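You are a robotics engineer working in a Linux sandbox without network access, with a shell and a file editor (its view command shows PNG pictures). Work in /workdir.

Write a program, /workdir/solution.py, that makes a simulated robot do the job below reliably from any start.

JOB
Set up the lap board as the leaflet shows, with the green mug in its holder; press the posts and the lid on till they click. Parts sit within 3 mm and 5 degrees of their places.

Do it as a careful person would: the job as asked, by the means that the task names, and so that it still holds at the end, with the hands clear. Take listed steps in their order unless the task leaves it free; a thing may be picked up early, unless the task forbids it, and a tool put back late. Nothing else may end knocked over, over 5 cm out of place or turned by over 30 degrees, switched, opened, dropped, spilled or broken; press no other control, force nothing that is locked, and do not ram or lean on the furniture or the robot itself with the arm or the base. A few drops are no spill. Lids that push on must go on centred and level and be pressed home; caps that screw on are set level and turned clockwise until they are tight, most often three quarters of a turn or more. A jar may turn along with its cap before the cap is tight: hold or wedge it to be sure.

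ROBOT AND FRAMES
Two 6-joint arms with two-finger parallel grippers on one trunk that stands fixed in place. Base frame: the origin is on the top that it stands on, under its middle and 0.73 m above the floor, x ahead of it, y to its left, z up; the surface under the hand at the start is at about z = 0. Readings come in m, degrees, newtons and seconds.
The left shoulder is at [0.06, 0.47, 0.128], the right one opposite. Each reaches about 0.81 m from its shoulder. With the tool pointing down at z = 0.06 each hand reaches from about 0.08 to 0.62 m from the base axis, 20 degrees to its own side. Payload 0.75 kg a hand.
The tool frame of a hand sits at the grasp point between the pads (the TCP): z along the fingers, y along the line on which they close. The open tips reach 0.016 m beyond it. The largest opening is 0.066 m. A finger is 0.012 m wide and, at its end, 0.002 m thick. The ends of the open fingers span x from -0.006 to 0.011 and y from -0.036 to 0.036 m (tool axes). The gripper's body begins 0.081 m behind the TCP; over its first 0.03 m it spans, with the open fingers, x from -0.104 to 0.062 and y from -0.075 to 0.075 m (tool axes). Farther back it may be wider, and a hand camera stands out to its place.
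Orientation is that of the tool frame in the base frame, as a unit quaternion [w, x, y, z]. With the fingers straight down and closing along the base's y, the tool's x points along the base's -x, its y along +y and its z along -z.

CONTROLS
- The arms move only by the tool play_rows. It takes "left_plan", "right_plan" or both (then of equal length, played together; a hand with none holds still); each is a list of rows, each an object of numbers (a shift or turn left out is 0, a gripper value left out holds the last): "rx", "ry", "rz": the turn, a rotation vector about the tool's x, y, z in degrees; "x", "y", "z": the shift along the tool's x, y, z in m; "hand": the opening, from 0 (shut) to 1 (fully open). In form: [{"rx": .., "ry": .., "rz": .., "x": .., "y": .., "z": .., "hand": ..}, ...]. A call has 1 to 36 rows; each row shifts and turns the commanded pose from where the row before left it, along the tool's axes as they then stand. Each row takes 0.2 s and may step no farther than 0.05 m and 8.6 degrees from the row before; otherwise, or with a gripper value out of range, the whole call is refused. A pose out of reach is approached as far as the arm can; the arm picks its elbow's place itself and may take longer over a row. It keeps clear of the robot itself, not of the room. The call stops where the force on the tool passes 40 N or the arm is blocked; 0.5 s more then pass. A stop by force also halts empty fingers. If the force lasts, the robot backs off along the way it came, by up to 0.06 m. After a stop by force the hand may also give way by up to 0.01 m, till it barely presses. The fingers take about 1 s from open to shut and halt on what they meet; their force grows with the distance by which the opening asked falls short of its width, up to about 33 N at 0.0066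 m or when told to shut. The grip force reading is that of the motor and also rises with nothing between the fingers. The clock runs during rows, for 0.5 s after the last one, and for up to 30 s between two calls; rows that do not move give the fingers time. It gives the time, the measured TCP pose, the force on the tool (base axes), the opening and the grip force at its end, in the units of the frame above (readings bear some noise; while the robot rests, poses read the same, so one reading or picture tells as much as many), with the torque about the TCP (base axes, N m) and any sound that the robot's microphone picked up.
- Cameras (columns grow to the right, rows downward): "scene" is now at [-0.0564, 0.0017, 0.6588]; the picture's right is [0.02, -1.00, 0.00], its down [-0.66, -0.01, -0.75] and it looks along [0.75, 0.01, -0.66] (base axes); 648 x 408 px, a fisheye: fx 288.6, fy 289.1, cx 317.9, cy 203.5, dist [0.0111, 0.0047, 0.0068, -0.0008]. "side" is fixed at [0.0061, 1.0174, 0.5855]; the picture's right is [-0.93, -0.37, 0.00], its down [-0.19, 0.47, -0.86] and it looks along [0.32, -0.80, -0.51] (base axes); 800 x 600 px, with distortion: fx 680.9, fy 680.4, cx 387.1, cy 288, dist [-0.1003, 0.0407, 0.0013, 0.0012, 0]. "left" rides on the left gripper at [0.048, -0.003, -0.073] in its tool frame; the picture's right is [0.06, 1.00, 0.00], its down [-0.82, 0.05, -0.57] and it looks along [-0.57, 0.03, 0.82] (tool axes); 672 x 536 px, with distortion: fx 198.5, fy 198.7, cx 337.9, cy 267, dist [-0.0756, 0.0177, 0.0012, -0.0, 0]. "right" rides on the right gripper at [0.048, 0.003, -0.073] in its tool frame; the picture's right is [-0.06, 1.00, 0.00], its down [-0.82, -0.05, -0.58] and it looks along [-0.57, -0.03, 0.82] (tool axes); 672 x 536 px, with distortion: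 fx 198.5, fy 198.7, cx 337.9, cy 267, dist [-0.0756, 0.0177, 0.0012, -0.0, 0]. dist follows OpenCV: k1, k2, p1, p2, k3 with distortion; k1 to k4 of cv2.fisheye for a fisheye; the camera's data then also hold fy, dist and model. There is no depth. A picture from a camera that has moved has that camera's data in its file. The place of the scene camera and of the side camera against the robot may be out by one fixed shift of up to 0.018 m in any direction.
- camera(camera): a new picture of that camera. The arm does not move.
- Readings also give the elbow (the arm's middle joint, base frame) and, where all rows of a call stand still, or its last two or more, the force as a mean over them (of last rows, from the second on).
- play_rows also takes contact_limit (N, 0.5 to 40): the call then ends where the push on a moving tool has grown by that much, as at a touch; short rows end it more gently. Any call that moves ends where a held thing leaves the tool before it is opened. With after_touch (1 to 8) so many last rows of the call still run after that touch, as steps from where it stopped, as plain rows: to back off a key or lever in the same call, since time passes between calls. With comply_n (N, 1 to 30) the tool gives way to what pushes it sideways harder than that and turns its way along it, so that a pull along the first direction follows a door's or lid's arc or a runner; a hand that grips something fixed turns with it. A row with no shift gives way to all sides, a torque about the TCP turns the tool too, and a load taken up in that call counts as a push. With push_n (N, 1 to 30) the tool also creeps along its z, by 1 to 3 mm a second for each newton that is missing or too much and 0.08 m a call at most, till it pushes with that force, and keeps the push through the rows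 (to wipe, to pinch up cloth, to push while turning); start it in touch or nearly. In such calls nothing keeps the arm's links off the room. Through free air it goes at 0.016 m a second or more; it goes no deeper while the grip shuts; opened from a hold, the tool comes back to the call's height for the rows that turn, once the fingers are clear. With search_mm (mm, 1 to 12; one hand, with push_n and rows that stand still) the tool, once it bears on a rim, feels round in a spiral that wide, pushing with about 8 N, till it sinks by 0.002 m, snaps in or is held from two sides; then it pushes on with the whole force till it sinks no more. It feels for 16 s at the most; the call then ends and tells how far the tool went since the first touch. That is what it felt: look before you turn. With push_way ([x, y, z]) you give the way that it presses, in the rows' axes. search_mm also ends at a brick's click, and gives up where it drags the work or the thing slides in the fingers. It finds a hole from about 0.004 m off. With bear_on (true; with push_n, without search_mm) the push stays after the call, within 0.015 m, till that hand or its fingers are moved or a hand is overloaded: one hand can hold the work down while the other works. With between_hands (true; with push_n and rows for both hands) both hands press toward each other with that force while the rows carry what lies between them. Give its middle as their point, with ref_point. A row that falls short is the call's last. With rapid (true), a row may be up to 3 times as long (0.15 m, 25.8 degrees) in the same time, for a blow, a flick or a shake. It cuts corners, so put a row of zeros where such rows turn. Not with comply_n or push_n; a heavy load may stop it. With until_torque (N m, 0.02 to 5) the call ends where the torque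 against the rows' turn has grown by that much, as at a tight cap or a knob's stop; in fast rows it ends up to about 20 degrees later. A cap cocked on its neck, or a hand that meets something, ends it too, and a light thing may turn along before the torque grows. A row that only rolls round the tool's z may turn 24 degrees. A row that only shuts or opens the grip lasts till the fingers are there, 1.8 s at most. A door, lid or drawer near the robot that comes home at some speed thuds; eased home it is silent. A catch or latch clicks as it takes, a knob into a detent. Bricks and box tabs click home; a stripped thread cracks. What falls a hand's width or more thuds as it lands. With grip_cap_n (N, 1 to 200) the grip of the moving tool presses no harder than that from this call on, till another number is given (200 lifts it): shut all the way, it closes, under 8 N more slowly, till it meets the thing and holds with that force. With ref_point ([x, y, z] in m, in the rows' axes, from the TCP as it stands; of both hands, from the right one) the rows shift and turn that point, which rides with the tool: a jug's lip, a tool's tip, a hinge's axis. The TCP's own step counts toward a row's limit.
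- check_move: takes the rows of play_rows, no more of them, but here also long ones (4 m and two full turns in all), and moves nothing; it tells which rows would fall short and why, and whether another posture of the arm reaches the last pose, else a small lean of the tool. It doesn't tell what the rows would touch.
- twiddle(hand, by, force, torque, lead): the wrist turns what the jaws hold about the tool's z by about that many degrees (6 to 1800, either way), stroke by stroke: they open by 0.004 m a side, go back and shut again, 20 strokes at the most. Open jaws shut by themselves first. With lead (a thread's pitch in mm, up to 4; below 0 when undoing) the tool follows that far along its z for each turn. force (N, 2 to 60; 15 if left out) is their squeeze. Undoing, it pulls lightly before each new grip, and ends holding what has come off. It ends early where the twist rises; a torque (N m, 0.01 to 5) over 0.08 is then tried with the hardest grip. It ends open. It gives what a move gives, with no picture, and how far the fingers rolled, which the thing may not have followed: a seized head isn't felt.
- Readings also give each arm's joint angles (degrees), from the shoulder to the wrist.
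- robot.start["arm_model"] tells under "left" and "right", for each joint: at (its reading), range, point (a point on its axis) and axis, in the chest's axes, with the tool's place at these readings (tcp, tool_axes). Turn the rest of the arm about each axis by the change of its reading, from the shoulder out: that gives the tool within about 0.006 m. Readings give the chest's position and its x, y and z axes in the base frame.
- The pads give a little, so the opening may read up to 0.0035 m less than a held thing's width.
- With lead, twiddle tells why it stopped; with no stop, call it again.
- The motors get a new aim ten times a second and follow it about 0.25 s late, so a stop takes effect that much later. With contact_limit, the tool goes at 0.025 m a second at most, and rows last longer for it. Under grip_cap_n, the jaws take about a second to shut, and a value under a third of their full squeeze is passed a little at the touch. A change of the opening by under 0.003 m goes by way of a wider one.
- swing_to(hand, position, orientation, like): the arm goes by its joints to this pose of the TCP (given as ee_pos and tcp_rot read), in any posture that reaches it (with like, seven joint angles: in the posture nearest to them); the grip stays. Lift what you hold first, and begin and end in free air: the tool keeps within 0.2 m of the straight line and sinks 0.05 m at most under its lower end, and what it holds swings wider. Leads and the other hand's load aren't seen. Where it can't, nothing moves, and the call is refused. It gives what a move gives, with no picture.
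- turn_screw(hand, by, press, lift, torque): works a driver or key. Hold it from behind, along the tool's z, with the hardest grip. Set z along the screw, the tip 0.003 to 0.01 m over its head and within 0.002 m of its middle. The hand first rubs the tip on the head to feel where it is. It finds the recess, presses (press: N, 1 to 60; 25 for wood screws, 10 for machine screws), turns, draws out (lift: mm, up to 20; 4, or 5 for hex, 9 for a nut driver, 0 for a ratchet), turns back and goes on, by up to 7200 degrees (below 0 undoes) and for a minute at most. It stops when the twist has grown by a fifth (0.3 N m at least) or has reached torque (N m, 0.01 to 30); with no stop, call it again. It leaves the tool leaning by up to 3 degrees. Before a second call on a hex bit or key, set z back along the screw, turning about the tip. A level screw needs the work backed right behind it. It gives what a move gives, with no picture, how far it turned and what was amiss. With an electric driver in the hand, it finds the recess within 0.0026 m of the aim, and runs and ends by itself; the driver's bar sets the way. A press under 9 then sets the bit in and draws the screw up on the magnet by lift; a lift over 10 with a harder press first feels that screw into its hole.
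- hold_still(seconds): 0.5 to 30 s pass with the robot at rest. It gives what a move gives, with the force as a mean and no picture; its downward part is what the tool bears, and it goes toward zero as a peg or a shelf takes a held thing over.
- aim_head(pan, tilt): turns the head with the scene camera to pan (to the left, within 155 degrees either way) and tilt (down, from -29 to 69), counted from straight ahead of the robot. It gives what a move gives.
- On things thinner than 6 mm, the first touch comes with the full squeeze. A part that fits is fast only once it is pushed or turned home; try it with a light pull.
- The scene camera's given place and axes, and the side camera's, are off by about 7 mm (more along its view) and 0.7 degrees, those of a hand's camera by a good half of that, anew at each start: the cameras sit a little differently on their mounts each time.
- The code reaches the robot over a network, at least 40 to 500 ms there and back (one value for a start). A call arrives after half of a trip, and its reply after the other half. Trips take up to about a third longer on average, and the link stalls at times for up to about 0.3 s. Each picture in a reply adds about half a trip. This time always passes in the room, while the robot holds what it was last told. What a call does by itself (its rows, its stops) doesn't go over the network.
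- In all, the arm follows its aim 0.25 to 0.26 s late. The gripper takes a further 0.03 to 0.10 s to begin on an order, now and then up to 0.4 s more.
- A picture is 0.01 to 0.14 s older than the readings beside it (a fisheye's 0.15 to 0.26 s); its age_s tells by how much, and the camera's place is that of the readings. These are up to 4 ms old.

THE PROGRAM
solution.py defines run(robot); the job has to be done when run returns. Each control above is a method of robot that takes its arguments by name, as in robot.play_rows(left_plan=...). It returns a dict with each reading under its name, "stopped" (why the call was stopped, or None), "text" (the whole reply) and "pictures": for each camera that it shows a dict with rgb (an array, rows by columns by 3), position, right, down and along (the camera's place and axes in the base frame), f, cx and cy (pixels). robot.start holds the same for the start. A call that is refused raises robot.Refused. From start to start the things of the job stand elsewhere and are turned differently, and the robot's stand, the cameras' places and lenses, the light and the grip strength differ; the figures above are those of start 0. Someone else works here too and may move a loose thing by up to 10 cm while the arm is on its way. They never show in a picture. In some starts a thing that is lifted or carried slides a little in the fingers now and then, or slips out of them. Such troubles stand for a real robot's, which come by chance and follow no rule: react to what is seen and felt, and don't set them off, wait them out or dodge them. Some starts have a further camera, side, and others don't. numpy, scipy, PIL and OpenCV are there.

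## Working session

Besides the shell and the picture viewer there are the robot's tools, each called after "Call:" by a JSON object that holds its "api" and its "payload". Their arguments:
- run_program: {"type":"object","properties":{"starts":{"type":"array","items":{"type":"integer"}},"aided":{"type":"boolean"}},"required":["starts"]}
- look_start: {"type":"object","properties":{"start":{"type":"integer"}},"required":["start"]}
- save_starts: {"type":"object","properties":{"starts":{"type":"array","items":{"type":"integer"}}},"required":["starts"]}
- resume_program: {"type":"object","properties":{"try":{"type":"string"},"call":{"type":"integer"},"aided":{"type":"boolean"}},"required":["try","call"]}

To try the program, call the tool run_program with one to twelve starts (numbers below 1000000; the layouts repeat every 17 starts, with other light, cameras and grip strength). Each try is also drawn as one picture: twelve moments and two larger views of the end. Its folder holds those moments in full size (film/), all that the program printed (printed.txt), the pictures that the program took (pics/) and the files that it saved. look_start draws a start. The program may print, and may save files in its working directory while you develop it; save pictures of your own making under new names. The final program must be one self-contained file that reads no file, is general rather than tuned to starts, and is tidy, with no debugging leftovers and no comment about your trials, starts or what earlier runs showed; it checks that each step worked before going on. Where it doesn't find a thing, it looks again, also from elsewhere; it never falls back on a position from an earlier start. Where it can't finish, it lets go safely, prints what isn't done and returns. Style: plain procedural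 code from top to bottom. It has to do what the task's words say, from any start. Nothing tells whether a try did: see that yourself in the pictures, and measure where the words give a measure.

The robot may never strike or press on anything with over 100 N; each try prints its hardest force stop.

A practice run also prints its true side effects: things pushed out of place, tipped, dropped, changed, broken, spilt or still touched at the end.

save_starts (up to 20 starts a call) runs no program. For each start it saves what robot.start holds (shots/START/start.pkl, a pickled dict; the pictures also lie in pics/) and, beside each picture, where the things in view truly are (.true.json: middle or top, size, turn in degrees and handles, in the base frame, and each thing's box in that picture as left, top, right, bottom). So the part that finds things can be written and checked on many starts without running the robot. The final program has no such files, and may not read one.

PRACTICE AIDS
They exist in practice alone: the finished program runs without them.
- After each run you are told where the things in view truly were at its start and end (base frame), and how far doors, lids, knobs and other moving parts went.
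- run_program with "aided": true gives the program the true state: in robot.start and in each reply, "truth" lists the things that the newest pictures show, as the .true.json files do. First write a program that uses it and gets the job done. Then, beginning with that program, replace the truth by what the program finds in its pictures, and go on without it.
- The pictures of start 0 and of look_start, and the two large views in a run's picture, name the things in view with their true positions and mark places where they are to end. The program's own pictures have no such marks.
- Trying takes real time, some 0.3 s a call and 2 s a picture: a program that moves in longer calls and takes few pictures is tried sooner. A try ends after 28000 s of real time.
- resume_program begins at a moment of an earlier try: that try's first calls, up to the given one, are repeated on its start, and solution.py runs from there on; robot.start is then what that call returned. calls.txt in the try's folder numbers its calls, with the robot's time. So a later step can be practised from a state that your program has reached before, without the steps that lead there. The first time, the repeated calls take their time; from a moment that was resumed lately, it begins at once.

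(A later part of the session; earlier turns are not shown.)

Call:
{"api": "run_program", "payload": {"starts": [103,112,113,114,115,116,117,118,119,120,121,122], "aided": true}}

```text
start 103: the program ran to its end; ended at 673 s after 451 calls; force stops 0; side effects: none; picture: runs/017_start103/film.png
truly, at the start (base frame, m): lap board middle [0.289, -0.006, 0.014], turned -85.0 degrees; holder ring middle [0.341, 0.441, 0.008], turned 51.0 degrees; grip pad middle [0.293, -0.282, 0.006], turned -92.0 degrees; trial mug middle [0.416, -0.438, 0.063], turned -29.0 degrees; long straw middle [0.288, -0.465, 0.1], turned -112.0 degrees; scoop bowl middle [0.34, 0.262, 0.023], turned -93.0 degrees; pill cup middle [0.508, 0.265, 0.019], turned 146.0 degrees; thick-handled spoon middle [0.525, -0.285, 0.013], turned -170.0 degrees; holder post middle [0.185, 0.32, 0.04], turned 89.0 degrees; holder post middle [0.088, 0.242, 0.04], turned -92.0 degrees; holder post middle [0.128, 0.363, 0.04], turned -15.0 degrees; mug lid middle [0.055, -0.277, 0.016], turned 1.0 degrees; leaflet middle [0.559, -0.021, 0.133], turned -88.0 degrees; straw block middle [0.288, -0.465, 0.023], turned -112.0 degrees
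truly, at the end (base frame, m): lap board middle [0.289, -0.006, 0.014], turned -85.0 degrees; holder ring middle [0.304, -0.094, 0.084], turned 35.0 degrees; grip pad middle [0.31, -0.103, 0.024], turned -77.0 degrees; trial mug middle [0.31, -0.104, 0.092], turned 38.0 degrees; long straw middle [0.311, -0.104, 0.128], turned -53.0 degrees; scoop bowl middle [0.313, 0.097, 0.041], turned -80.0 degrees; pill cup middle [0.358, 0.003, 0.037], turned -159.0 degrees; thick-handled spoon middle [0.211, 0.048, 0.031], turned -84.0 degrees; holder post middle [0.367, -0.097, 0.058], turned -155.0 degrees; holder post middle [0.286, -0.155, 0.058], turned -174.0 degrees; holder post middle [0.277, -0.056, 0.058], turned -160.0 degrees; mug lid middle [0.31, -0.104, 0.163], turned -34.0 degrees; straw block middle [0.287, -0.465, 0.023], turned -112.0 degrees
The lap board is set up.

start 112: the program ran to its end; ended at 620 s after 442 calls; force stops 0; side effects: none; picture: runs/017_start112/film.png
truly, at the start (base frame, m): lap board middle [0.262, -0.005, 0.014], turned 165.0 degrees; holder ring middle [0.412, 0.464, 0.008], turned 123.0 degrees; grip pad middle [0.196, -0.489, 0.006], turned 146.0 degrees; trial mug middle [0.353, -0.352, 0.063], turned -83.0 degrees; long straw middle [0.464, -0.353, 0.1], turned -55.0 degrees; scoop bowl middle [0.295, 0.292, 0.023], turned -98.0 degrees; pill cup middle [0.427, 0.281, 0.019], turned -31.0 degrees; thick-handled spoon middle [0.289, -0.236, 0.013], turned -4.0 degrees; holder post middle [0.273, 0.488, 0.04], turned 168.0 degrees; holder post middle [0.093, 0.188, 0.04], turned -125.0 degrees; holder post middle [0.054, 0.247, 0.04], turned -95.0 degrees; mug lid middle [0.086, -0.297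, 0.016], turned -23.0 degrees; leaflet middle [0.593, -0.015, 0.133], turned -86.0 degrees; straw block middle [0.464, -0.353, 0.023], turned -55.0 degrees
truly, at the end (base frame, m): lap board middle [0.262, -0.005, 0.014], turned 165.0 degrees; holder ring middle [0.162, -0.001, 0.084], turned 165.0 degrees; grip pad middle [0.164, 0.009, 0.024], turned -139.0 degrees; trial mug middle [0.163, 0.008, 0.092], turned -14.0 degrees; long straw middle [0.164, 0.008, 0.128], turned -1.0 degrees; scoop bowl middle [0.349, -0.064, 0.041], turned -51.0 degrees; pill cup middle [0.246, -0.072, 0.037], turned -75.0 degrees; thick-handled spoon middle [0.338, 0.05, 0.031], turned 165.0 degrees; holder post middle [0.124, 0.049, 0.058], turned 124.0 degrees; holder post middle [0.149, -0.046, 0.058], turned -150.0 degrees; holder post middle [0.219, 0.024, 0.058], turned -22.0 degrees; mug lid middle [0.163, 0.008, 0.163], turned -48.0 degrees; straw block middle [0.463, -0.353, 0.023], turned -55.0 degrees
The lap board is set up.

start 113: the program ran to its end; ended at 775 s after 463 calls; force stops 0; side effects: none; picture: runs/017_start113/film.png
truly, at the start (base frame, m): lap board middle [0.329, 0.061, 0.014], turned -92.0 degrees; holder ring middle [0.42, 0.53, 0.008], turned 53.0 degrees; grip pad middle [0.123, -0.35, 0.006], turned -45.0 degrees; trial mug middle [0.472, -0.29, 0.063], turned 40.0 degrees; long straw middle [0.353, -0.38, 0.1], turned -70.0 degrees; scoop bowl middle [0.064, 0.163, 0.023], turned 17.0 degrees; pill cup middle [0.356, 0.298, 0.019], turned -139.0 degrees; thick-handled spoon middle [0.135, -0.181, 0.013], turned 108.0 degrees; holder post middle [0.436, 0.332, 0.04], turned -108.0 degrees; holder post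 middle [0.145, 0.281, 0.04], turned 59.0 degrees; holder post middle [0.34, 0.413, 0.04], turned -118.0 degrees; mug lid middle [0.347, -0.273, 0.016], turned 15.0 degrees; leaflet middle [0.581, 0.107, 0.133], turned -88.0 degrees; straw block middle [0.353, -0.38, 0.023], turned -70.0 degrees
truly, at the end (base frame, m): lap board middle [0.329, 0.061, 0.014], turned -92.0 degrees; holder ring middle [0.332, -0.028, 0.084], turned 29.0 degrees; grip pad middle [0.338, -0.037, 0.024], turned -95.0 degrees; trial mug middle [0.336, -0.039, 0.092], turned 86.0 degrees; long straw middle [0.336, -0.039, 0.128], turned -31.0 degrees; scoop bowl middle [0.366, 0.16, 0.041], turned 94.0 degrees; pill cup middle [0.4, 0.059, 0.037], turned -40.0 degrees; thick-handled spoon middle [0.259, 0.122, 0.031], turned -92.0 degrees; holder post middle [0.308, -0.086, 0.058], turned 170.0 degrees; holder post middle [0.311, 0.013, 0.058], turned 67.0 degrees; holder post middle [0.395, -0.039, 0.058], turned -159.0 degrees; mug lid middle [0.336, -0.039, 0.163], turned 33.0 degrees; straw block middle [0.353, -0.379, 0.023], turned -70.0 degrees; cutlery grip middle [0.35, -0.726, 0.054], turned -99.0 degrees
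The lap board is set up.

start 114: the program ran to its end; ended at 873 s after 532 calls; force stops 0; side effects: none; picture: runs/017_start114/film.png
truly, at the start (base frame, m): lap board middle [0.268, 0.08, 0.014], turned 2.0 degrees; holder ring middle [0.112, 0.315, 0.008], turned 153.0 degrees; grip pad middle [0.096, -0.344, 0.006], turned 166.0 degrees; trial mug middle [0.391, -0.4, 0.063], turned -136.0 degrees; long straw middle [0.393, -0.267, 0.1], turned -113.0 degrees; scoop bowl middle [0.359, 0.37, 0.023], turned -86.0 degrees; pill cup middle [0.524, 0.395, 0.019], turned -81.0 degrees; thick-handled spoon middle [0.309, -0.111, 0.013], turned -1.0 degrees; holder post middle [0.48, 0.32, 0.04], turned 85.0 degrees; holder post middle [0.198, 0.565, 0.04], turned 168.0 degrees; holder post middle [0.271, 0.504, 0.04], turned -15.0 degrees; mug lid middle [0.095, -0.174, 0.016], turned -2.0 degrees; leaflet middle [0.607, 0.05, 0.133], turned -93.0 degrees; straw block middle [0.393, -0.267, 0.023], turned -113.0 degrees
truly, at the end (base frame, m): lap board middle [0.268, 0.08, 0.014], turned 2.0 degrees; holder ring middle [0.375, 0.091, 0.084], turned -118.0 degrees; grip pad middle [0.366, 0.097, 0.024], turned 9.0 degrees; trial mug middle [0.364, 0.095, 0.092], turned -67.0 degrees; long straw middle [0.365, 0.095, 0.128], turned 16.0 degrees; scoop bowl middle [0.166, 0.11, 0.041], turned -72.0 degrees; pill cup middle [0.262, 0.149, 0.037], turned 110.0 degrees; thick-handled spoon middle [0.211, 0.006, 0.031], turned 3.0 degrees; holder post middle [0.318, 0.066, 0.058], turned -62.0 degrees; holder post middle [0.363, 0.153, 0.058], turned 20.0 degrees; holder post middle [0.416, 0.07, 0.058], turned -42.0 degrees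; mug lid middle [0.364, 0.095, 0.163], turned 41.0 degrees; cutlery grip middle [0.35, -0.726, 0.054], turned -99.0 degrees; straw block middle [0.392, -0.268, 0.023], turned -113.0 degrees
Trouble: the mug does not go into its place
The lap board is set up.

start 115: the program ran to its end; ended at 675 s after 459 calls; force stops 0; side effects: none; picture: runs/017_start115/film.png
truly, at the start (base frame, m): lap board middle [0.349, -0.039, 0.014], turned -86.0 degrees; holder ring middle [0.332, 0.47, 0.008], turned 141.0 degrees; grip pad middle [0.08, -0.15, 0.006], turned -5.0 degrees; trial mug middle [0.356, -0.326, 0.063], turned 175.0 degrees; long straw middle [0.401, -0.45, 0.1], turned -80.0 degrees; scoop bowl middle [0.368, 0.262, 0.023], turned 56.0 degrees; pill cup middle [0.092, 0.152, 0.019], turned 146.0 degrees; thick-handled spoon middle [0.183, -0.33, 0.013], turned -161.0 degrees; holder post middle [0.263, 0.328, 0.04], turned 3.0 degrees; holder post middle [0.499, 0.21, 0.04], turned -176.0 degrees; holder post middle [0.116, -0.001, 0.04], turned 176.0 degrees; mug lid middle [0.287, -0.518, 0.016], turned 62.0 degrees; leaflet middle [0.601, -0.031, 0.133], turned -89.0 degrees; straw block middle [0.401, -0.45, 0.023], turned -80.0 degrees
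truly, at the end (base frame, m): lap board middle [0.349, -0.038, 0.014], turned -86.0 degrees; holder ring middle [0.363, -0.145, 0.084], turned 154.0 degrees; grip pad middle [0.368, -0.134, 0.024], turned -51.0 degrees; trial mug middle [0.368, -0.137, 0.092], turned -149.0 degrees; long straw middle [0.367, -0.138, 0.128], turned -39.0 degrees; scoop bowl middle [0.376, 0.063, 0.041], turned 2.0 degrees; pill cup middle [0.418, -0.03, 0.037], turned 160.0 degrees; thick-handled spoon middle [0.273, 0.016, 0.031], turned -86.0 degrees; holder post middle [0.425, -0.131, 0.058], turned -93.0 degrees; holder post middle [0.336, -0.088, 0.058], turned -172.0 degrees; holder post middle [0.343, -0.187, 0.058], turned -150.0 degrees; mug lid middle [0.368, -0.137, 0.163], turned 116.0 degrees; straw block middle [0.4, -0.45, 0.023], turned -80.0 degrees
The lap board is set up.

start 116: the program ran to its end; ended at 737 s after 465 calls; force stops 0; side effects: none; picture: runs/017_start116/film.png
truly, at the start (base frame, m): lap board middle [0.34, -0.025, 0.014], turned -87.0 degrees; holder ring middle [0.25, 0.442, 0.008], turned 68.0 degrees; grip pad middle [0.272, -0.465, 0.006], turned 163.0 degrees; trial mug middle [0.051, -0.173, 0.063], turned -60.0 degrees; long straw middle [0.376, -0.458, 0.1], turned -114.0 degrees; scoop bowl middle [0.317, 0.261, 0.023], turned -93.0 degrees; pill cup middle [0.389, 0.429, 0.019], turned -39.0 degrees; thick-handled spoon middle [0.306, -0.253, 0.013], turned 0.0 degrees; holder post middle [0.427, 0.351, 0.04], turned -55.0 degrees; holder post middle [0.195, 0.233, 0.04], turned -53.0 degrees; holder post middle [0.499, 0.2, 0.04], turned -28.0 degrees; mug lid middle [0.218, -0.356, 0.016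], turned -108.0 degrees; leaflet middle [0.61, -0.075, 0.133], turned -89.0 degrees
truly, at the end (base frame, m): lap board middle [0.34, -0.025, 0.014], turned -87.0 degrees; holder ring middle [0.353, -0.132, 0.084], turned 154.0 degrees; grip pad middle [0.357, -0.122, 0.024], turned 177.0 degrees; trial mug middle [0.357, -0.122, 0.092], turned -116.0 degrees; long straw middle [0.358, -0.121, 0.128], turned -64.0 degrees; scoop bowl middle [0.368, 0.076, 0.041], turned -62.0 degrees; pill cup middle [0.41, -0.018, 0.037], turned -106.0 degrees; thick-handled spoon middle [0.265, 0.03, 0.031], turned -86.0 degrees; holder post middle [0.326, -0.075, 0.058], turned -92.0 degrees; holder post middle [0.414, -0.119, 0.058], turned -151.0 degrees; holder post middle [0.332, -0.173, 0.058], turned -65.0 degrees; mug lid middle [0.357, -0.122, 0.163], turned -94.0 degrees; straw block middle [0.376, -0.458, 0.023], turned -114.0 degrees
The lap board is set up.

start 117: the program ran to its end; ended at 853 s after 484 calls; force stops 0; side effects: none; picture: runs/017_start117/film.png
truly, at the start (base frame, m): lap board middle [0.352, -0.015, 0.014], turned -91.0 degrees; holder ring middle [0.235, 0.431, 0.008], turned -103.0 degrees; grip pad middle [0.236, -0.511, 0.006], turned 162.0 degrees; trial mug middle [0.426, -0.319, 0.063], turned 22.0 degrees; long straw middle [0.362, -0.437, 0.1], turned -69.0 degrees; scoop bowl middle [0.292, 0.263, 0.023], turned -89.0 degrees; pill cup middle [0.503, 0.241, 0.019], turned -19.0 degrees; thick-handled spoon middle [0.104, -0.261, 0.013], turned 144.0 degrees; holder post middle [0.382, 0.348, 0.04], turned 21.0 degrees; holder post middle [0.622, 0.23, 0.04], turned -166.0 degrees; holder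 post middle [0.194, 0.036, 0.04], turned -148.0 degrees; mug lid middle [0.253, -0.301, 0.016], turned -92.0 degrees; leaflet middle [0.602, -0.031, 0.133], turned -93.0 degrees; straw block middle [0.362, -0.437, 0.023], turned -69.0 degrees
truly, at the end (base frame, m): lap board middle [0.352, -0.015, 0.014], turned -91.0 degrees; holder ring middle [0.358, -0.104, 0.084], turned 29.0 degrees; grip pad middle [0.363, -0.112, 0.024], turned -165.0 degrees; trial mug middle [0.363, -0.114, 0.092], turned 57.0 degrees; long straw middle [0.362, -0.115, 0.128], turned -24.0 degrees; scoop bowl middle [0.387, 0.084, 0.041], turned -143.0 degrees; pill cup middle [0.421, -0.013, 0.037], turned -26.0 degrees; thick-handled spoon middle [0.281, 0.044, 0.031], turned -90.0 degrees; holder post middle [0.42, -0.114, 0.058], turned 90.0 degrees; holder post middle [0.335, -0.064, 0.058], turned -126.0 degrees; holder post middle [0.334, -0.162, 0.058], turned -119.0 degrees; mug lid middle [0.363, -0.114, 0.163], turned -88.0 degrees; straw block middle [0.362, -0.436, 0.023], turned -69.0 degrees
The lap board is set up.

start 118: the program ran to its end; ended at 595 s after 442 calls; force stops 0; side effects: none; picture: runs/017_start118/film.png
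truly, at the start (base frame, m): lap board middle [0.301, -0.028, 0.014], turned -91.0 degrees; holder ring middle [0.275, 0.452, 0.008], turned 106.0 degrees; grip pad middle [0.244, -0.437, 0.006], turned 63.0 degrees; trial mug middle [0.448, -0.36, 0.063], turned -13.0 degrees; long straw middle [0.336, -0.453, 0.1], turned -103.0 degrees; scoop bowl middle [0.323, 0.263, 0.023], turned -87.0 degrees; pill cup middle [0.433, 0.305, 0.019], turned -173.0 degrees; thick-handled spoon middle [0.314, -0.249, 0.013], turned 1.0 degrees; holder post middle [0.141, 0.087, 0.04], turned -117.0 degrees; holder post middle [0.224, 0.331, 0.04], turned 174.0 degrees; holder post middle [0.209, 0.28, 0.04], turned -18.0 degrees; mug lid middle [0.186, -0.33, 0.016], turned -88.0 degrees; leaflet middle [0.577, -0.017, 0.133], turned -96.0 degrees; straw block middle [0.336, -0.453, 0.023], turned -103.0 degrees
truly, at the end (base frame, m): lap board middle [0.301, -0.027, 0.014], turned -91.0 degrees; holder ring middle [0.306, -0.116, 0.084], turned 29.0 degrees; grip pad middle [0.312, -0.124, 0.024], turned -29.0 degrees; trial mug middle [0.312, -0.125, 0.092], turned 18.0 degrees; long straw middle [0.312, -0.124, 0.128], turned -60.0 degrees; scoop bowl middle [0.337, 0.072, 0.041], turned -156.0 degrees; pill cup middle [0.37, -0.027, 0.037], turned 117.0 degrees; thick-handled spoon middle [0.229, 0.034, 0.031], turned -91.0 degrees; holder post middle [0.283, -0.174, 0.058], turned -139.0 degrees; holder post middle [0.284, -0.076, 0.058], turned 153.0 degrees; holder post middle [0.369, -0.126, 0.058], turned -129.0 degrees; mug lid middle [0.312, -0.125, 0.163], turned -81.0 degrees; straw block middle [0.336, -0.452, 0.023], turned -103.0 degrees
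The lap board is set up.

start 119: the program ran to its end; ended at 720 s after 484 calls; force stops 0; side effects: none; picture: runs/017_start119/film.png
truly, at the start (base frame, m): lap board middle [0.297, 0.054, 0.014], turned -179.0 degrees; holder ring middle [0.47, 0.519, 0.008], turned 31.0 degrees; grip pad middle [0.502, -0.334, 0.006], turned -47.0 degrees; trial mug middle [0.403, -0.169, 0.063], turned 132.0 degrees; long straw middle [0.344, -0.337, 0.1], turned -92.0 degrees; scoop bowl middle [0.277, 0.293, 0.023], turned -2.0 degrees; pill cup middle [0.498, 0.39, 0.019], turned -41.0 degrees; thick-handled spoon middle [0.227, -0.207, 0.013], turned 178.0 degrees; holder post middle [0.193, 0.39, 0.04], turned 113.0 degrees; holder post middle [0.202, 0.21, 0.04], turned 85.0 degrees; holder post middle [0.389, 0.313, 0.04], turned 128.0 degrees; mug lid middle [0.158, -0.304, 0.016], turned -70.0 degrees; leaflet middle [0.604, 0.074, 0.133], turned -90.0 degrees; straw block middle [0.344, -0.337, 0.023], turned -92.0 degrees
truly, at the end (base frame, m): lap board middle [0.297, 0.054, 0.014], turned -179.0 degrees; holder ring middle [0.208, 0.045, 0.084], turned -59.0 degrees; grip pad middle [0.198, 0.039, 0.024], turned 4.0 degrees; trial mug middle [0.197, 0.039, 0.092], turned -159.0 degrees; long straw middle [0.197, 0.039, 0.128], turned -45.0 degrees; scoop bowl middle [0.397, 0.022, 0.041], turned 51.0 degrees; pill cup middle [0.301, -0.016, 0.037], turned -91.0 degrees; thick-handled spoon middle [0.445, 0.131, 0.033], turned 1.0 degrees; holder post middle [0.149, 0.068, 0.058], turned 124.0 degrees; holder post middle [0.248, 0.07, 0.058], turned 77.0 degrees; holder post middle [0.2, -0.017, 0.058], turned 39.0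 degrees; mug lid middle [0.197, 0.039, 0.163], turned 11.0 degrees; straw block middle [0.344, -0.336, 0.023], turned -92.0 degrees; cutlery grip middle [0.35, -0.726, 0.054], turned -99.0 degrees
The lap board is set up.

start 120: the program ran to its end; ended at 662 s after 445 calls; force stops 0; side effects: none; picture: runs/017_start120/film.png
truly, at the start (base frame, m): lap board middle [0.289, -0.006, 0.014], turned -85.0 degrees; holder ring middle [0.341, 0.441, 0.008], turned 51.0 degrees; grip pad middle [0.293, -0.282, 0.006], turned -92.0 degrees; trial mug middle [0.416, -0.438, 0.063], turned -29.0 degrees; long straw middle [0.288, -0.465, 0.1], turned -112.0 degrees; scoop bowl middle [0.34, 0.262, 0.023], turned -93.0 degrees; pill cup middle [0.508, 0.265, 0.019], turned 146.0 degrees; thick-handled spoon middle [0.525, -0.285, 0.013], turned -170.0 degrees; holder post middle [0.185, 0.32, 0.04], turned 89.0 degrees; holder post middle [0.088, 0.242, 0.04], turned -92.0 degrees; holder post middle [0.128, 0.363, 0.04], turned -15.0 degrees; mug lid middle [0.055, -0.277, 0.016], turned 1.0 degrees; leaflet middle [0.559, -0.021, 0.133], turned -88.0 degrees; straw block middle [0.288, -0.465, 0.023], turned -112.0 degrees
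truly, at the end (base frame, m): lap board middle [0.288, -0.006, 0.014], turned -85.0 degrees; holder ring middle [0.303, -0.094, 0.084], turned 35.0 degrees; grip pad middle [0.31, -0.103, 0.024], turned -76.0 degrees; trial mug middle [0.309, -0.102, 0.092], turned 37.0 degrees; long straw middle [0.309, -0.102, 0.128], turned -53.0 degrees; scoop bowl middle [0.313, 0.097, 0.041], turned -87.0 degrees; pill cup middle [0.358, 0.004, 0.037], turned -158.0 degrees; thick-handled spoon middle [0.212, 0.049, 0.031], turned -85.0 degrees; holder post middle [0.366, -0.097, 0.058], turned -156.0 degrees; holder post middle [0.286, -0.154, 0.058], turned -176.0 degrees; holder post middle [0.277, -0.056, 0.058], turned 81.0 degrees; mug lid middle [0.31, -0.102, 0.163], turned -34.0 degrees; straw block middle [0.288, -0.465, 0.023], turned -112.0 degrees
The lap board is set up.

start 121: the program ran to its end; ended at 726 s after 517 calls; force stops 0; side effects: none; picture: runs/017_start121/film.png
truly, at the start (base frame, m): lap board middle [0.242, 0.023, 0.014], turned -179.0 degrees; holder ring middle [0.45, 0.428, 0.008], turned 148.0 degrees; grip pad middle [0.431, -0.478, 0.006], turned -167.0 degrees; trial mug middle [0.185, -0.314, 0.063], turned 86.0 degrees; long straw middle [0.419, -0.339, 0.1], turned -118.0 degrees; scoop bowl middle [0.326, 0.26, 0.023], turned -92.0 degrees; pill cup middle [0.134, 0.354, 0.019], turned -80.0 degrees; thick-handled spoon middle [0.228, -0.183, 0.013], turned 0.0 degrees; holder post middle [0.414, 0.199, 0.04], turned 76.0 degrees; holder post middle [0.152, 0.164, 0.04], turned -8.0 degrees; holder post middle [0.56, 0.304, 0.04], turned -129.0 degrees; mug lid middle [0.304, -0.287, 0.016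], turned -106.0 degrees; leaflet middle [0.547, 0.057, 0.133], turned -90.0 degrees; straw block middle [0.419, -0.339, 0.023], turned -118.0 degrees
truly, at the end (base frame, m): lap board middle [0.242, 0.023, 0.014], turned -179.0 degrees; holder ring middle [0.154, 0.014, 0.084], turned -59.0 degrees; grip pad middle [0.145, 0.009, 0.024], turned -106.0 degrees; trial mug middle [0.144, 0.008, 0.092], turned 78.0 degrees; long straw middle [0.144, 0.007, 0.128], turned -83.0 degrees; scoop bowl middle [0.343, -0.01, 0.041], turned -50.0 degrees; pill cup middle [0.247, -0.046, 0.037], turned -7.0 degrees; thick-handled spoon middle [0.301, 0.096, 0.031], turned -179.0 degrees; holder post middle [0.146, -0.048, 0.058], turned 18.0 degrees; holder post middle [0.193, 0.038, 0.058], turned -57.0 degrees; holder post middle [0.095, 0.036, 0.058], turned -118.0 degrees; mug lid middle [0.144, 0.008, 0.163], turned -63.0 degrees; straw block middle [0.398, -0.391, 0.023], turned -154.0 degrees
Trouble: stopped in row 8 (left hand): the held thing left the tool; the commanded pose is now the measured one
The lap board is set up.

start 122: the program ran to its end; ended at 613 s after 446 calls; force stops 0; side effects: none; picture: runs/017_start122/film.png
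truly, at the start (base frame, m): lap board middle [0.324, 0.078, 0.014], turned -89.0 degrees; holder ring middle [0.082, 0.263, 0.008], turned 109.0 degrees; grip pad middle [0.146, -0.08, 0.006], turned 172.0 degrees; trial mug middle [0.393, -0.366, 0.063], turned -106.0 degrees; long straw middle [0.231, -0.228, 0.1], turned -53.0 degrees; scoop bowl middle [0.364, 0.369, 0.023], turned -4.0 degrees; pill cup middle [0.313, 0.539, 0.019], turned -144.0 degrees; thick-handled spoon middle [0.354, -0.146, 0.013], turned 3.0 degrees; holder post middle [0.227, 0.343, 0.04], turned 122.0 degrees; holder post middle [0.573, 0.358, 0.04], turned 43.0 degrees; holder post middle [0.231, 0.393, 0.04], turned -81.0 degrees; mug lid middle [0.101, -0.321, 0.016], turned 50.0 degrees; leaflet middle [0.569, -0.033, 0.133], turned -92.0 degrees; straw block middle [0.231, -0.228, 0.023], turned -53.0 degrees
truly, at the end (base frame, m): lap board middle [0.323, 0.078, 0.014], turned -89.0 degrees; holder ring middle [0.331, -0.028, 0.084], turned 151.0 degrees; grip pad middle [0.336, -0.02, 0.024], turned 152.0 degrees; trial mug middle [0.338, -0.02, 0.092], turned -39.0 degrees; long straw middle [0.337, -0.02, 0.128], turned -50.0 degrees; scoop bowl middle [0.356, 0.179, 0.041], turned -6.0 degrees; pill cup middle [0.392, 0.081, 0.037], turned -133.0 degrees; thick-handled spoon middle [0.251, 0.137, 0.031], turned -89.0 degrees; holder post middle [0.393, -0.019, 0.058], turned 173.0 degrees; holder post middle [0.308, -0.069, 0.058], turned -26.0 degrees; holder post middle [0.307, 0.03, 0.058], turned -120.0 degrees; mug lid middle [0.338, -0.02, 0.163], turned 130.0 degrees; cutlery grip middle [0.35, -0.726, 0.054], turned -99.0 degrees; straw block middle [0.229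, -0.228, 0.023], turned -53.0 degrees
The lap board is set up.
```

```bash
cd /workdir && export OMP_NUM_THREADS=1 OPENBLAS_NUM_THREADS=1 && python dev/an.py 017 2>&1 | head -150
```

```text
017_start103 pad 0.4 mug 1.4 straw 1.7 bowl 1.6 cup 0.8 spoon 1.3 lid 1.4 posts(3) 0.6 F (9, '212', 'ring')
017_start112 pad 0.1 mug 1.4 straw 1.0 bowl 0.7 cup 1.1 spoon 1.0 lid 1.4 posts(3) 0.4 F (11, '142', 'post')
017_start113 pad 0.3 mug 2.6 straw 2.6 bowl 1.1 cup 2.1 spoon 1.2 lid 2.6 posts(3) 0.2 F (8, '447', 'spoon')
       seat ring x2
017_start114 pad 0.8 mug 2.1 straw 1.4 bowl 1.2 cup 1.6 spoon 0.5 lid 2.1 posts(3) 0.6 F (14, '500', 'spoon')
       pick mug x2, plan mug x2, seat mug x2, seat spoon x2 [the mug does not go into its place]@251
017_start115 pad 1.2 mug 1.8 straw 3.0 bowl 1.2 cup 1.5 spoon 0.4 lid 1.8 posts(3) 0.5 F (9, '358', 'cup')
017_start116 pad 0.5 mug 0.5 straw 1.4 bowl 1.3 cup 1.2 spoon 0.8 lid 0.5 posts(3) 0.4 F (10, '112', 'post')
       seat cup x2 settle9@365
017_start117 pad 1.3 mug 0.7 straw 2.0 bowl 1.4 cup 1.5 spoon 1.7 lid 0.7 posts(3) 0.4 F (13, '256', 'mug')
       seat mug x2 settle9@216
017_start118 pad 1.3 mug 0.3 straw 1.3 bowl 0.5 cup 1.5 spoon 0.9 lid 0.3 posts(3) 0.4 F (14, '192', 'ring')
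017_start119 pad 1.7 mug 2.4 straw 2.4 bowl 1.2 cup 0.9 spoon 89.6 lid 2.4 posts(3) 0.3 F (10, '362', 'cup')
       pick spoon x2, plan spoon x3, seat spoon x2 RELAY@408
017_start120 pad 0.8 mug 0.7 straw 0.7 bowl 0.8 cup 1.3 spoon 2.2 lid 0.6 posts(3) 0.5 F (9, '284', 'lid')
Traceback (most recent call last):
  File "/workdir/dev/an.py", line 16, in <module>
    if m: F=max(F,(round(float(np.linalg.norm(np.array(m[1].split(),float)))),n,cur))
            ~~~^^^^^^^^^^^^^^^^^^^^^^^^^^^^^^^^^^^^^^^^^^^^^^^^^^^^^^^^^^^^^^^^^^^^^^
TypeError: '>' not supported between instances of 'str' and 'int'
```

```bash
cd /workdir && cat src/a_base.py src/b_things.py
```

```text
"""Sets up the lap board: pad, posts, ring, mug, lid, straw, pill cup, bowl and spoon.

The scene camera finds the things. The hand cameras calibrate the arms on the board, and then
measure each part before it is gripped, in the fingers and in its place.
Lengths are in mm and angles in degrees, except in the robot's own calls.
"""
from contextlib import suppress
from types import SimpleNamespace as Record

import cv2
import numpy as np
from numpy.linalg import inv, norm
from scipy.optimize import least_squares
from scipy.spatial.transform import Rotation


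class Trouble(Exception):
    """A step did not go as it should."""


# ---------------------------------------------------------------- poses

def pose(x=0, y=0, z=0, rx=0, ry=0, rz=0):
    """The 4 x 4 pose with this shift and rotation vector; arrays give arrays of poses."""
    v = np.stack(np.broadcast_arrays(x, y, z, rx, ry, rz), -1).astype(float)
    T = np.tile(np.eye(4), v.shape[:-1] + (1, 1))
    turns = Rotation.from_rotvec(v[..., 3:].reshape(-1, 3), degrees=True)
    T[..., :3, :3] = turns.as_matrix().reshape(v.shape[:-1] + (3, 3))
    T[..., :3, 3] = v[..., :3]
    return T


def unpose(T):
    """The shift and the rotation vector of a pose."""
    return np.concatenate([T[..., :3, 3], Rotation.from_matrix(T[..., :3, :3]).as_rotvec(degrees=True)], -1)


def apply(T, points):
    return np.atleast_2d(points) @ np.swapaxes(T[..., :3, :3], -1, -2) + T[..., None, :3, 3]


def unit(v):
    return v / (norm(v, axis=-1, keepdims=True) + 1e-12)


def dot(a, b):
    return (a * b).sum(-1)


def angle(a, b):
    return np.degrees(np.arccos(np.clip(dot(a, b), -1, 1)))


def ramp(value, zero, one):
    return np.clip((value - zero) / (one - zero), 0, 1)


# ---------------------------------------------------------------- shapes

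# Colours as hue, its tolerance, and the least and most saturation.
HUES = dict(wood=(36, 9, 0.2, 0.62), yellow=(46, 7, 0.56, 1), orange=(22, 9, 0.52, 1), red=(1, 10, 0.3, 1),
            blue=(220, 15, 0.35, 1), green=(115, 35, 0.11, 0.7), pink=(333, 14, 0.18, 0.7))
RGB = dict(table=(130, 130, 130), unseen=(100, 100, 100), steel=(170, 170, 170), white=(225, 225, 225),
           black=(36, 36, 36), wood=(205, 170, 115), yellow=(205, 170, 35), orange=(200, 90, 20),
           red=(160, 28, 25), blue=(35, 75, 160), green=(120, 165, 120), pink=(190, 100, 135))
COLOUR = Record(**{name: i for i, name in enumerate(RGB)})
PALETTE = np.array(list(RGB.values()), float)


def swept(colours, profile, at=(0, 0), half=(0, 0), n=64):
    """A profile of (radius, height) swept round a point or, with half, round a rectangle."""
    r, z = np.array(profile, float).T
    if half[0]:
        a = np.radians(np.add.outer([0, 90, 180, 270], np.linspace(0, 90, n // 4))).ravel()
    else:
        a = np.arange(n) * 2 * np.pi / n
    corners = np.repeat([[1, 1], [-1, 1], [-1, -1], [1, -1]], n // 4, 0) * half
    xy = (corners[:, None] * (r > 0)[:, None] + np.c_[np.cos(a), np.sin(a)][:, None] * r[:, None]) + at
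    return colours, np.dstack([xy, np.tile(z, (n, 1))])


def solid(colour, profile, **where):
    return swept(colour, [(0, profile[0][1])] + profile + [(0, profile[-1][1])], **where)


def hoop(colours, profile, **where):
    return swept(colours, profile[-1:] + profile + profile[:1], **where)


def mesh(*pieces):
    """Corners, four-sided faces, and edges (two corners and two faces each) of swept pieces."""
    corners, faces, edges, colours, piece = [], [], [], [], []
    for k, (names, grid) in enumerate(pieces):
        n, m = grid.shape[:2]
        v = sum(map(len, corners)) + np.arange(n * m).reshape(n, m)
        f = sum(map(len, faces)) + np.arange(n * (m - 1)).reshape(n, m - 1)
        w = np.roll(v, -1, 0)
        corners.append(grid.reshape(-1, 3))
        faces.append(np.stack([v[:, :-1], w[:, :-1], w[:, 1:], v[:, 1:]], -1).reshape(-1, 4))
        edges.append(np.stack([v[:, :-1], v[:, 1:], f, np.roll(f, 1, 0)], -1).reshape(-1, 4))
        edges.append(np.stack([v[:, 1:-1], w[:, 1:-1], f[:, :-1], f[:, 1:]], -1).reshape(-1, 4))
        colours.append(np.resize([getattr(COLOUR, name) for name in names.split()], f.size))
        piece.append(np.full(f.size, k))
    return Record(corners=np.vstack(corners), faces=np.vstack(faces), edges=np.vstack(edges),
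                  colours=np.concatenate(colours), piece=np.concatenate(piece))


def spread_points(shape, count, colour=None):
    """Points spread evenly over a mesh's faces of one colour; the first is the most central."""
    faces = shape.faces if colour is None else shape.faces[shape.colours == colour]
    quads = shape.corners[faces]
    s, t = np.meshgrid(np.linspace(0, 1, 3), np.linspace(0, 1, 17))
    shares = np.stack([(1 - s) * (1 - t), s * (1 - t), s * t, (1 - s) * t], -1).reshape(-1, 4)
    points = (shares @ quads).reshape(-1, 3)
    chosen = [norm(points - (points.min(0) + points.max(0)) / 2, axis=1).argmin()]
    far = np.full(len(points), np.inf)
    while len(chosen) < count:
        far = np.minimum(far, norm(points - points[chosen[-1]], axis=1))
        chosen.append(far.argmax())
    return points[chosen]


def fingers(opening):
    """The two fingers in the tool's frame: their ends exactly, the rest generously."""
    pieces = []
    for side in (1, -1):
        for colour, cuts in (('black', [(-45, -21.1, 21.4, 4.9, 26), (16, -1.6, 8.4, 0, 1.8)]),
                             ('unseen', [(-80, -20, 22, 4, 45), (-42, -22, 22, 4.2, 46), (-22, -9, 17, 4, 42),
                                         (-12, -6, 13, 4, 14)])):
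            grid = np.array([[(x0, y0, z), (x1, y0, z), (x1, y1, z), (x0, y1, z)] for z, x0, x1, y0, y1 in cuts])
            ends = np.tile(grid.mean(1, keepdims=True), (1, 4, 1))
            grid = np.concatenate([ends[:1], grid, ends[-1:]]).swapaxes(0, 1)
            pieces.append((colour, ((grid + [0, opening / 2, 0]) * [1, side, 1])[::side]))
    return mesh(*pieces)


# ---------------------------------------------------------------- the things

TOP = 18
HOLDER, CUP_RIM, BOWL_RIM, SLOT = (98, 12), (-2, 70), (-100, 35), (-105, -72)
LUGS = [(57 * np.cos(a), 57 * np.sin(a)) for a in np.radians([90, 210, 330])]


def rim(at, inner, outer, height):
    top = TOP + height
    profile = [(outer, TOP), (outer, top - 0.6), (outer - 0.6, top), (inner + 1.75, top), (inner, top - 1.75),
               (inner, TOP)]
    return hoop('unseen unseen white white white unseen unseen', profile, at=at)


def kind(colour, pieces, bulk, period=0, lying=()):
    """A kind of thing. Its bulk is a list of rounded boxes: x, y, half length, half width, radius, foot, top.
    It looks the same when turned by period (0: by any angle), and may lie tipped by the angles in lying."""
    shape, colour = mesh(*pieces), getattr(COLOUR, colour)
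    return Record(colour=colour, shape=shape, bulk=np.array(bulk, float), period=period, lying=lying,
                  marks=spread_points(shape, 48, colour), skin=spread_points(shape, 70))


KINDS = dict(
    leaflet=kind('white', [('white', apply(pose(ry=27), solid('white', [(0.5, 0), (0.5, 297)],
                                                               half=(1, 210), n=8)[1]))],
                 [(100 + z / 4, 0, 98 - z / 4, 210, 3, 0, z + 8) for z in range(0, 270, 15)], period=360),
    board=kind('wood', [solid('wood', [(25, 3), (25, TOP)], half=(155, 85), n=32),
                        rim(BOWL_RIM, 46.5, 51, 8), rim(CUP_RIM, 17.35, 21.8, 9), rim(HOLDER, 30.3, 34.7, 5),
                        hoop('unseen unseen white unseen unseen', [(2.3, TOP), (2.3, 25.8), (0.1, 25.8), (0.1, TOP)],
                             at=SLOT, half=(52.4, 15.05), n=8)],
               [(0, 0, 155, 85, 25, 0, TOP)], period=360),
    block=kind('wood', [solid('wood', [(2, 0), (2, 45)], half=(24, 24), n=12)], [(0, 0, 24, 24, 2, 0, 45)], period=90),
    bowl=kind('red', [solid('red', [(42.5, 0), (56, 45.6)])],
              [(0, 0, 0, 0, 50, 0, 23), (0, 0, 0, 0, 56, 23, 46)], lying=[180]),
    mug=kind('green', [solid('green', [(31.5, 0), (41, 125)])],
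             [(0, 0, 0, 0, 36, 0, 60), (0, 0, 0, 0, 41, 60, 125)], lying=[85.6, 180]),
    ring=kind('yellow', [hoop('yellow', [(47.3, 0), (47.3, 16), (40, 16), (38, 14), (38, 2), (40, 0)])]
              + [solid('yellow', [(11.4, 0), (11.4, 16)], at=at, n=32) for at in LUGS],
              [(0, 0, 0, 0, 48, 0, 16)] + [(*at, 0, 0, 12, 0, 16) for at in LUGS], period=120),
    pad=kind('blue', [solid('blue', [(29, 0), (29, 11)])], [(0, 0, 0, 0, 29, 0, 11)]),
    cup=kind('orange', [solid('orange', [(15, 0), (19.9, 38)])], [(0, 0, 0, 0, 20, 0, 38)], lying=[82.6, 180]),
    straw=kind('pink', [solid('pink', [(3.85, 0), (3.85, 190)], n=24)], [(0, 0, 0, 0, 5, 0, 190)], lying=[90]),
    lid=kind('white', [solid('white', [(33, 0), (38, 7), (42.3, 7), (42.3, 10), (12, 10), (12, 31)])],
             [(0, 0, 0, 0, 43, 0, 10), (0, 0, 0, 0, 12, 0, 31)], lying=[180, 145]),
    spoon=kind('black', [solid('black', [(0.1, 0), (2.8, 1.2), (4, 4), (4, 20), (2.8, 22.8), (0.1, 24)],
                               half=(45.5, 8.8), n=16),
                         solid('steel', [(0.5, 11), (0.5, 13)], at=(70, 0), half=(20, 4), n=8),
                         ('steel', solid('steel', [(10, 6), (18, 13)], n=24)[1] * [1.5, 1, 1] + [112, 0, 0])],
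               [(0, 0, 46, 9, 4, 0, 25), (95, 0, 27, 0, 18, 0, 16)], period=360),
    post=kind('black', [solid('black', [(9.8, 0), (9.8, 56), (8, 58)], n=32),
                        solid('steel', [(4, 58), (4, 74), (2.5, 79)], n=12)],
              [(0, 0, 0, 0, 10, 0, 58), (0, 0, 0, 0, 5, 0, 79)], lying=[90]))
```

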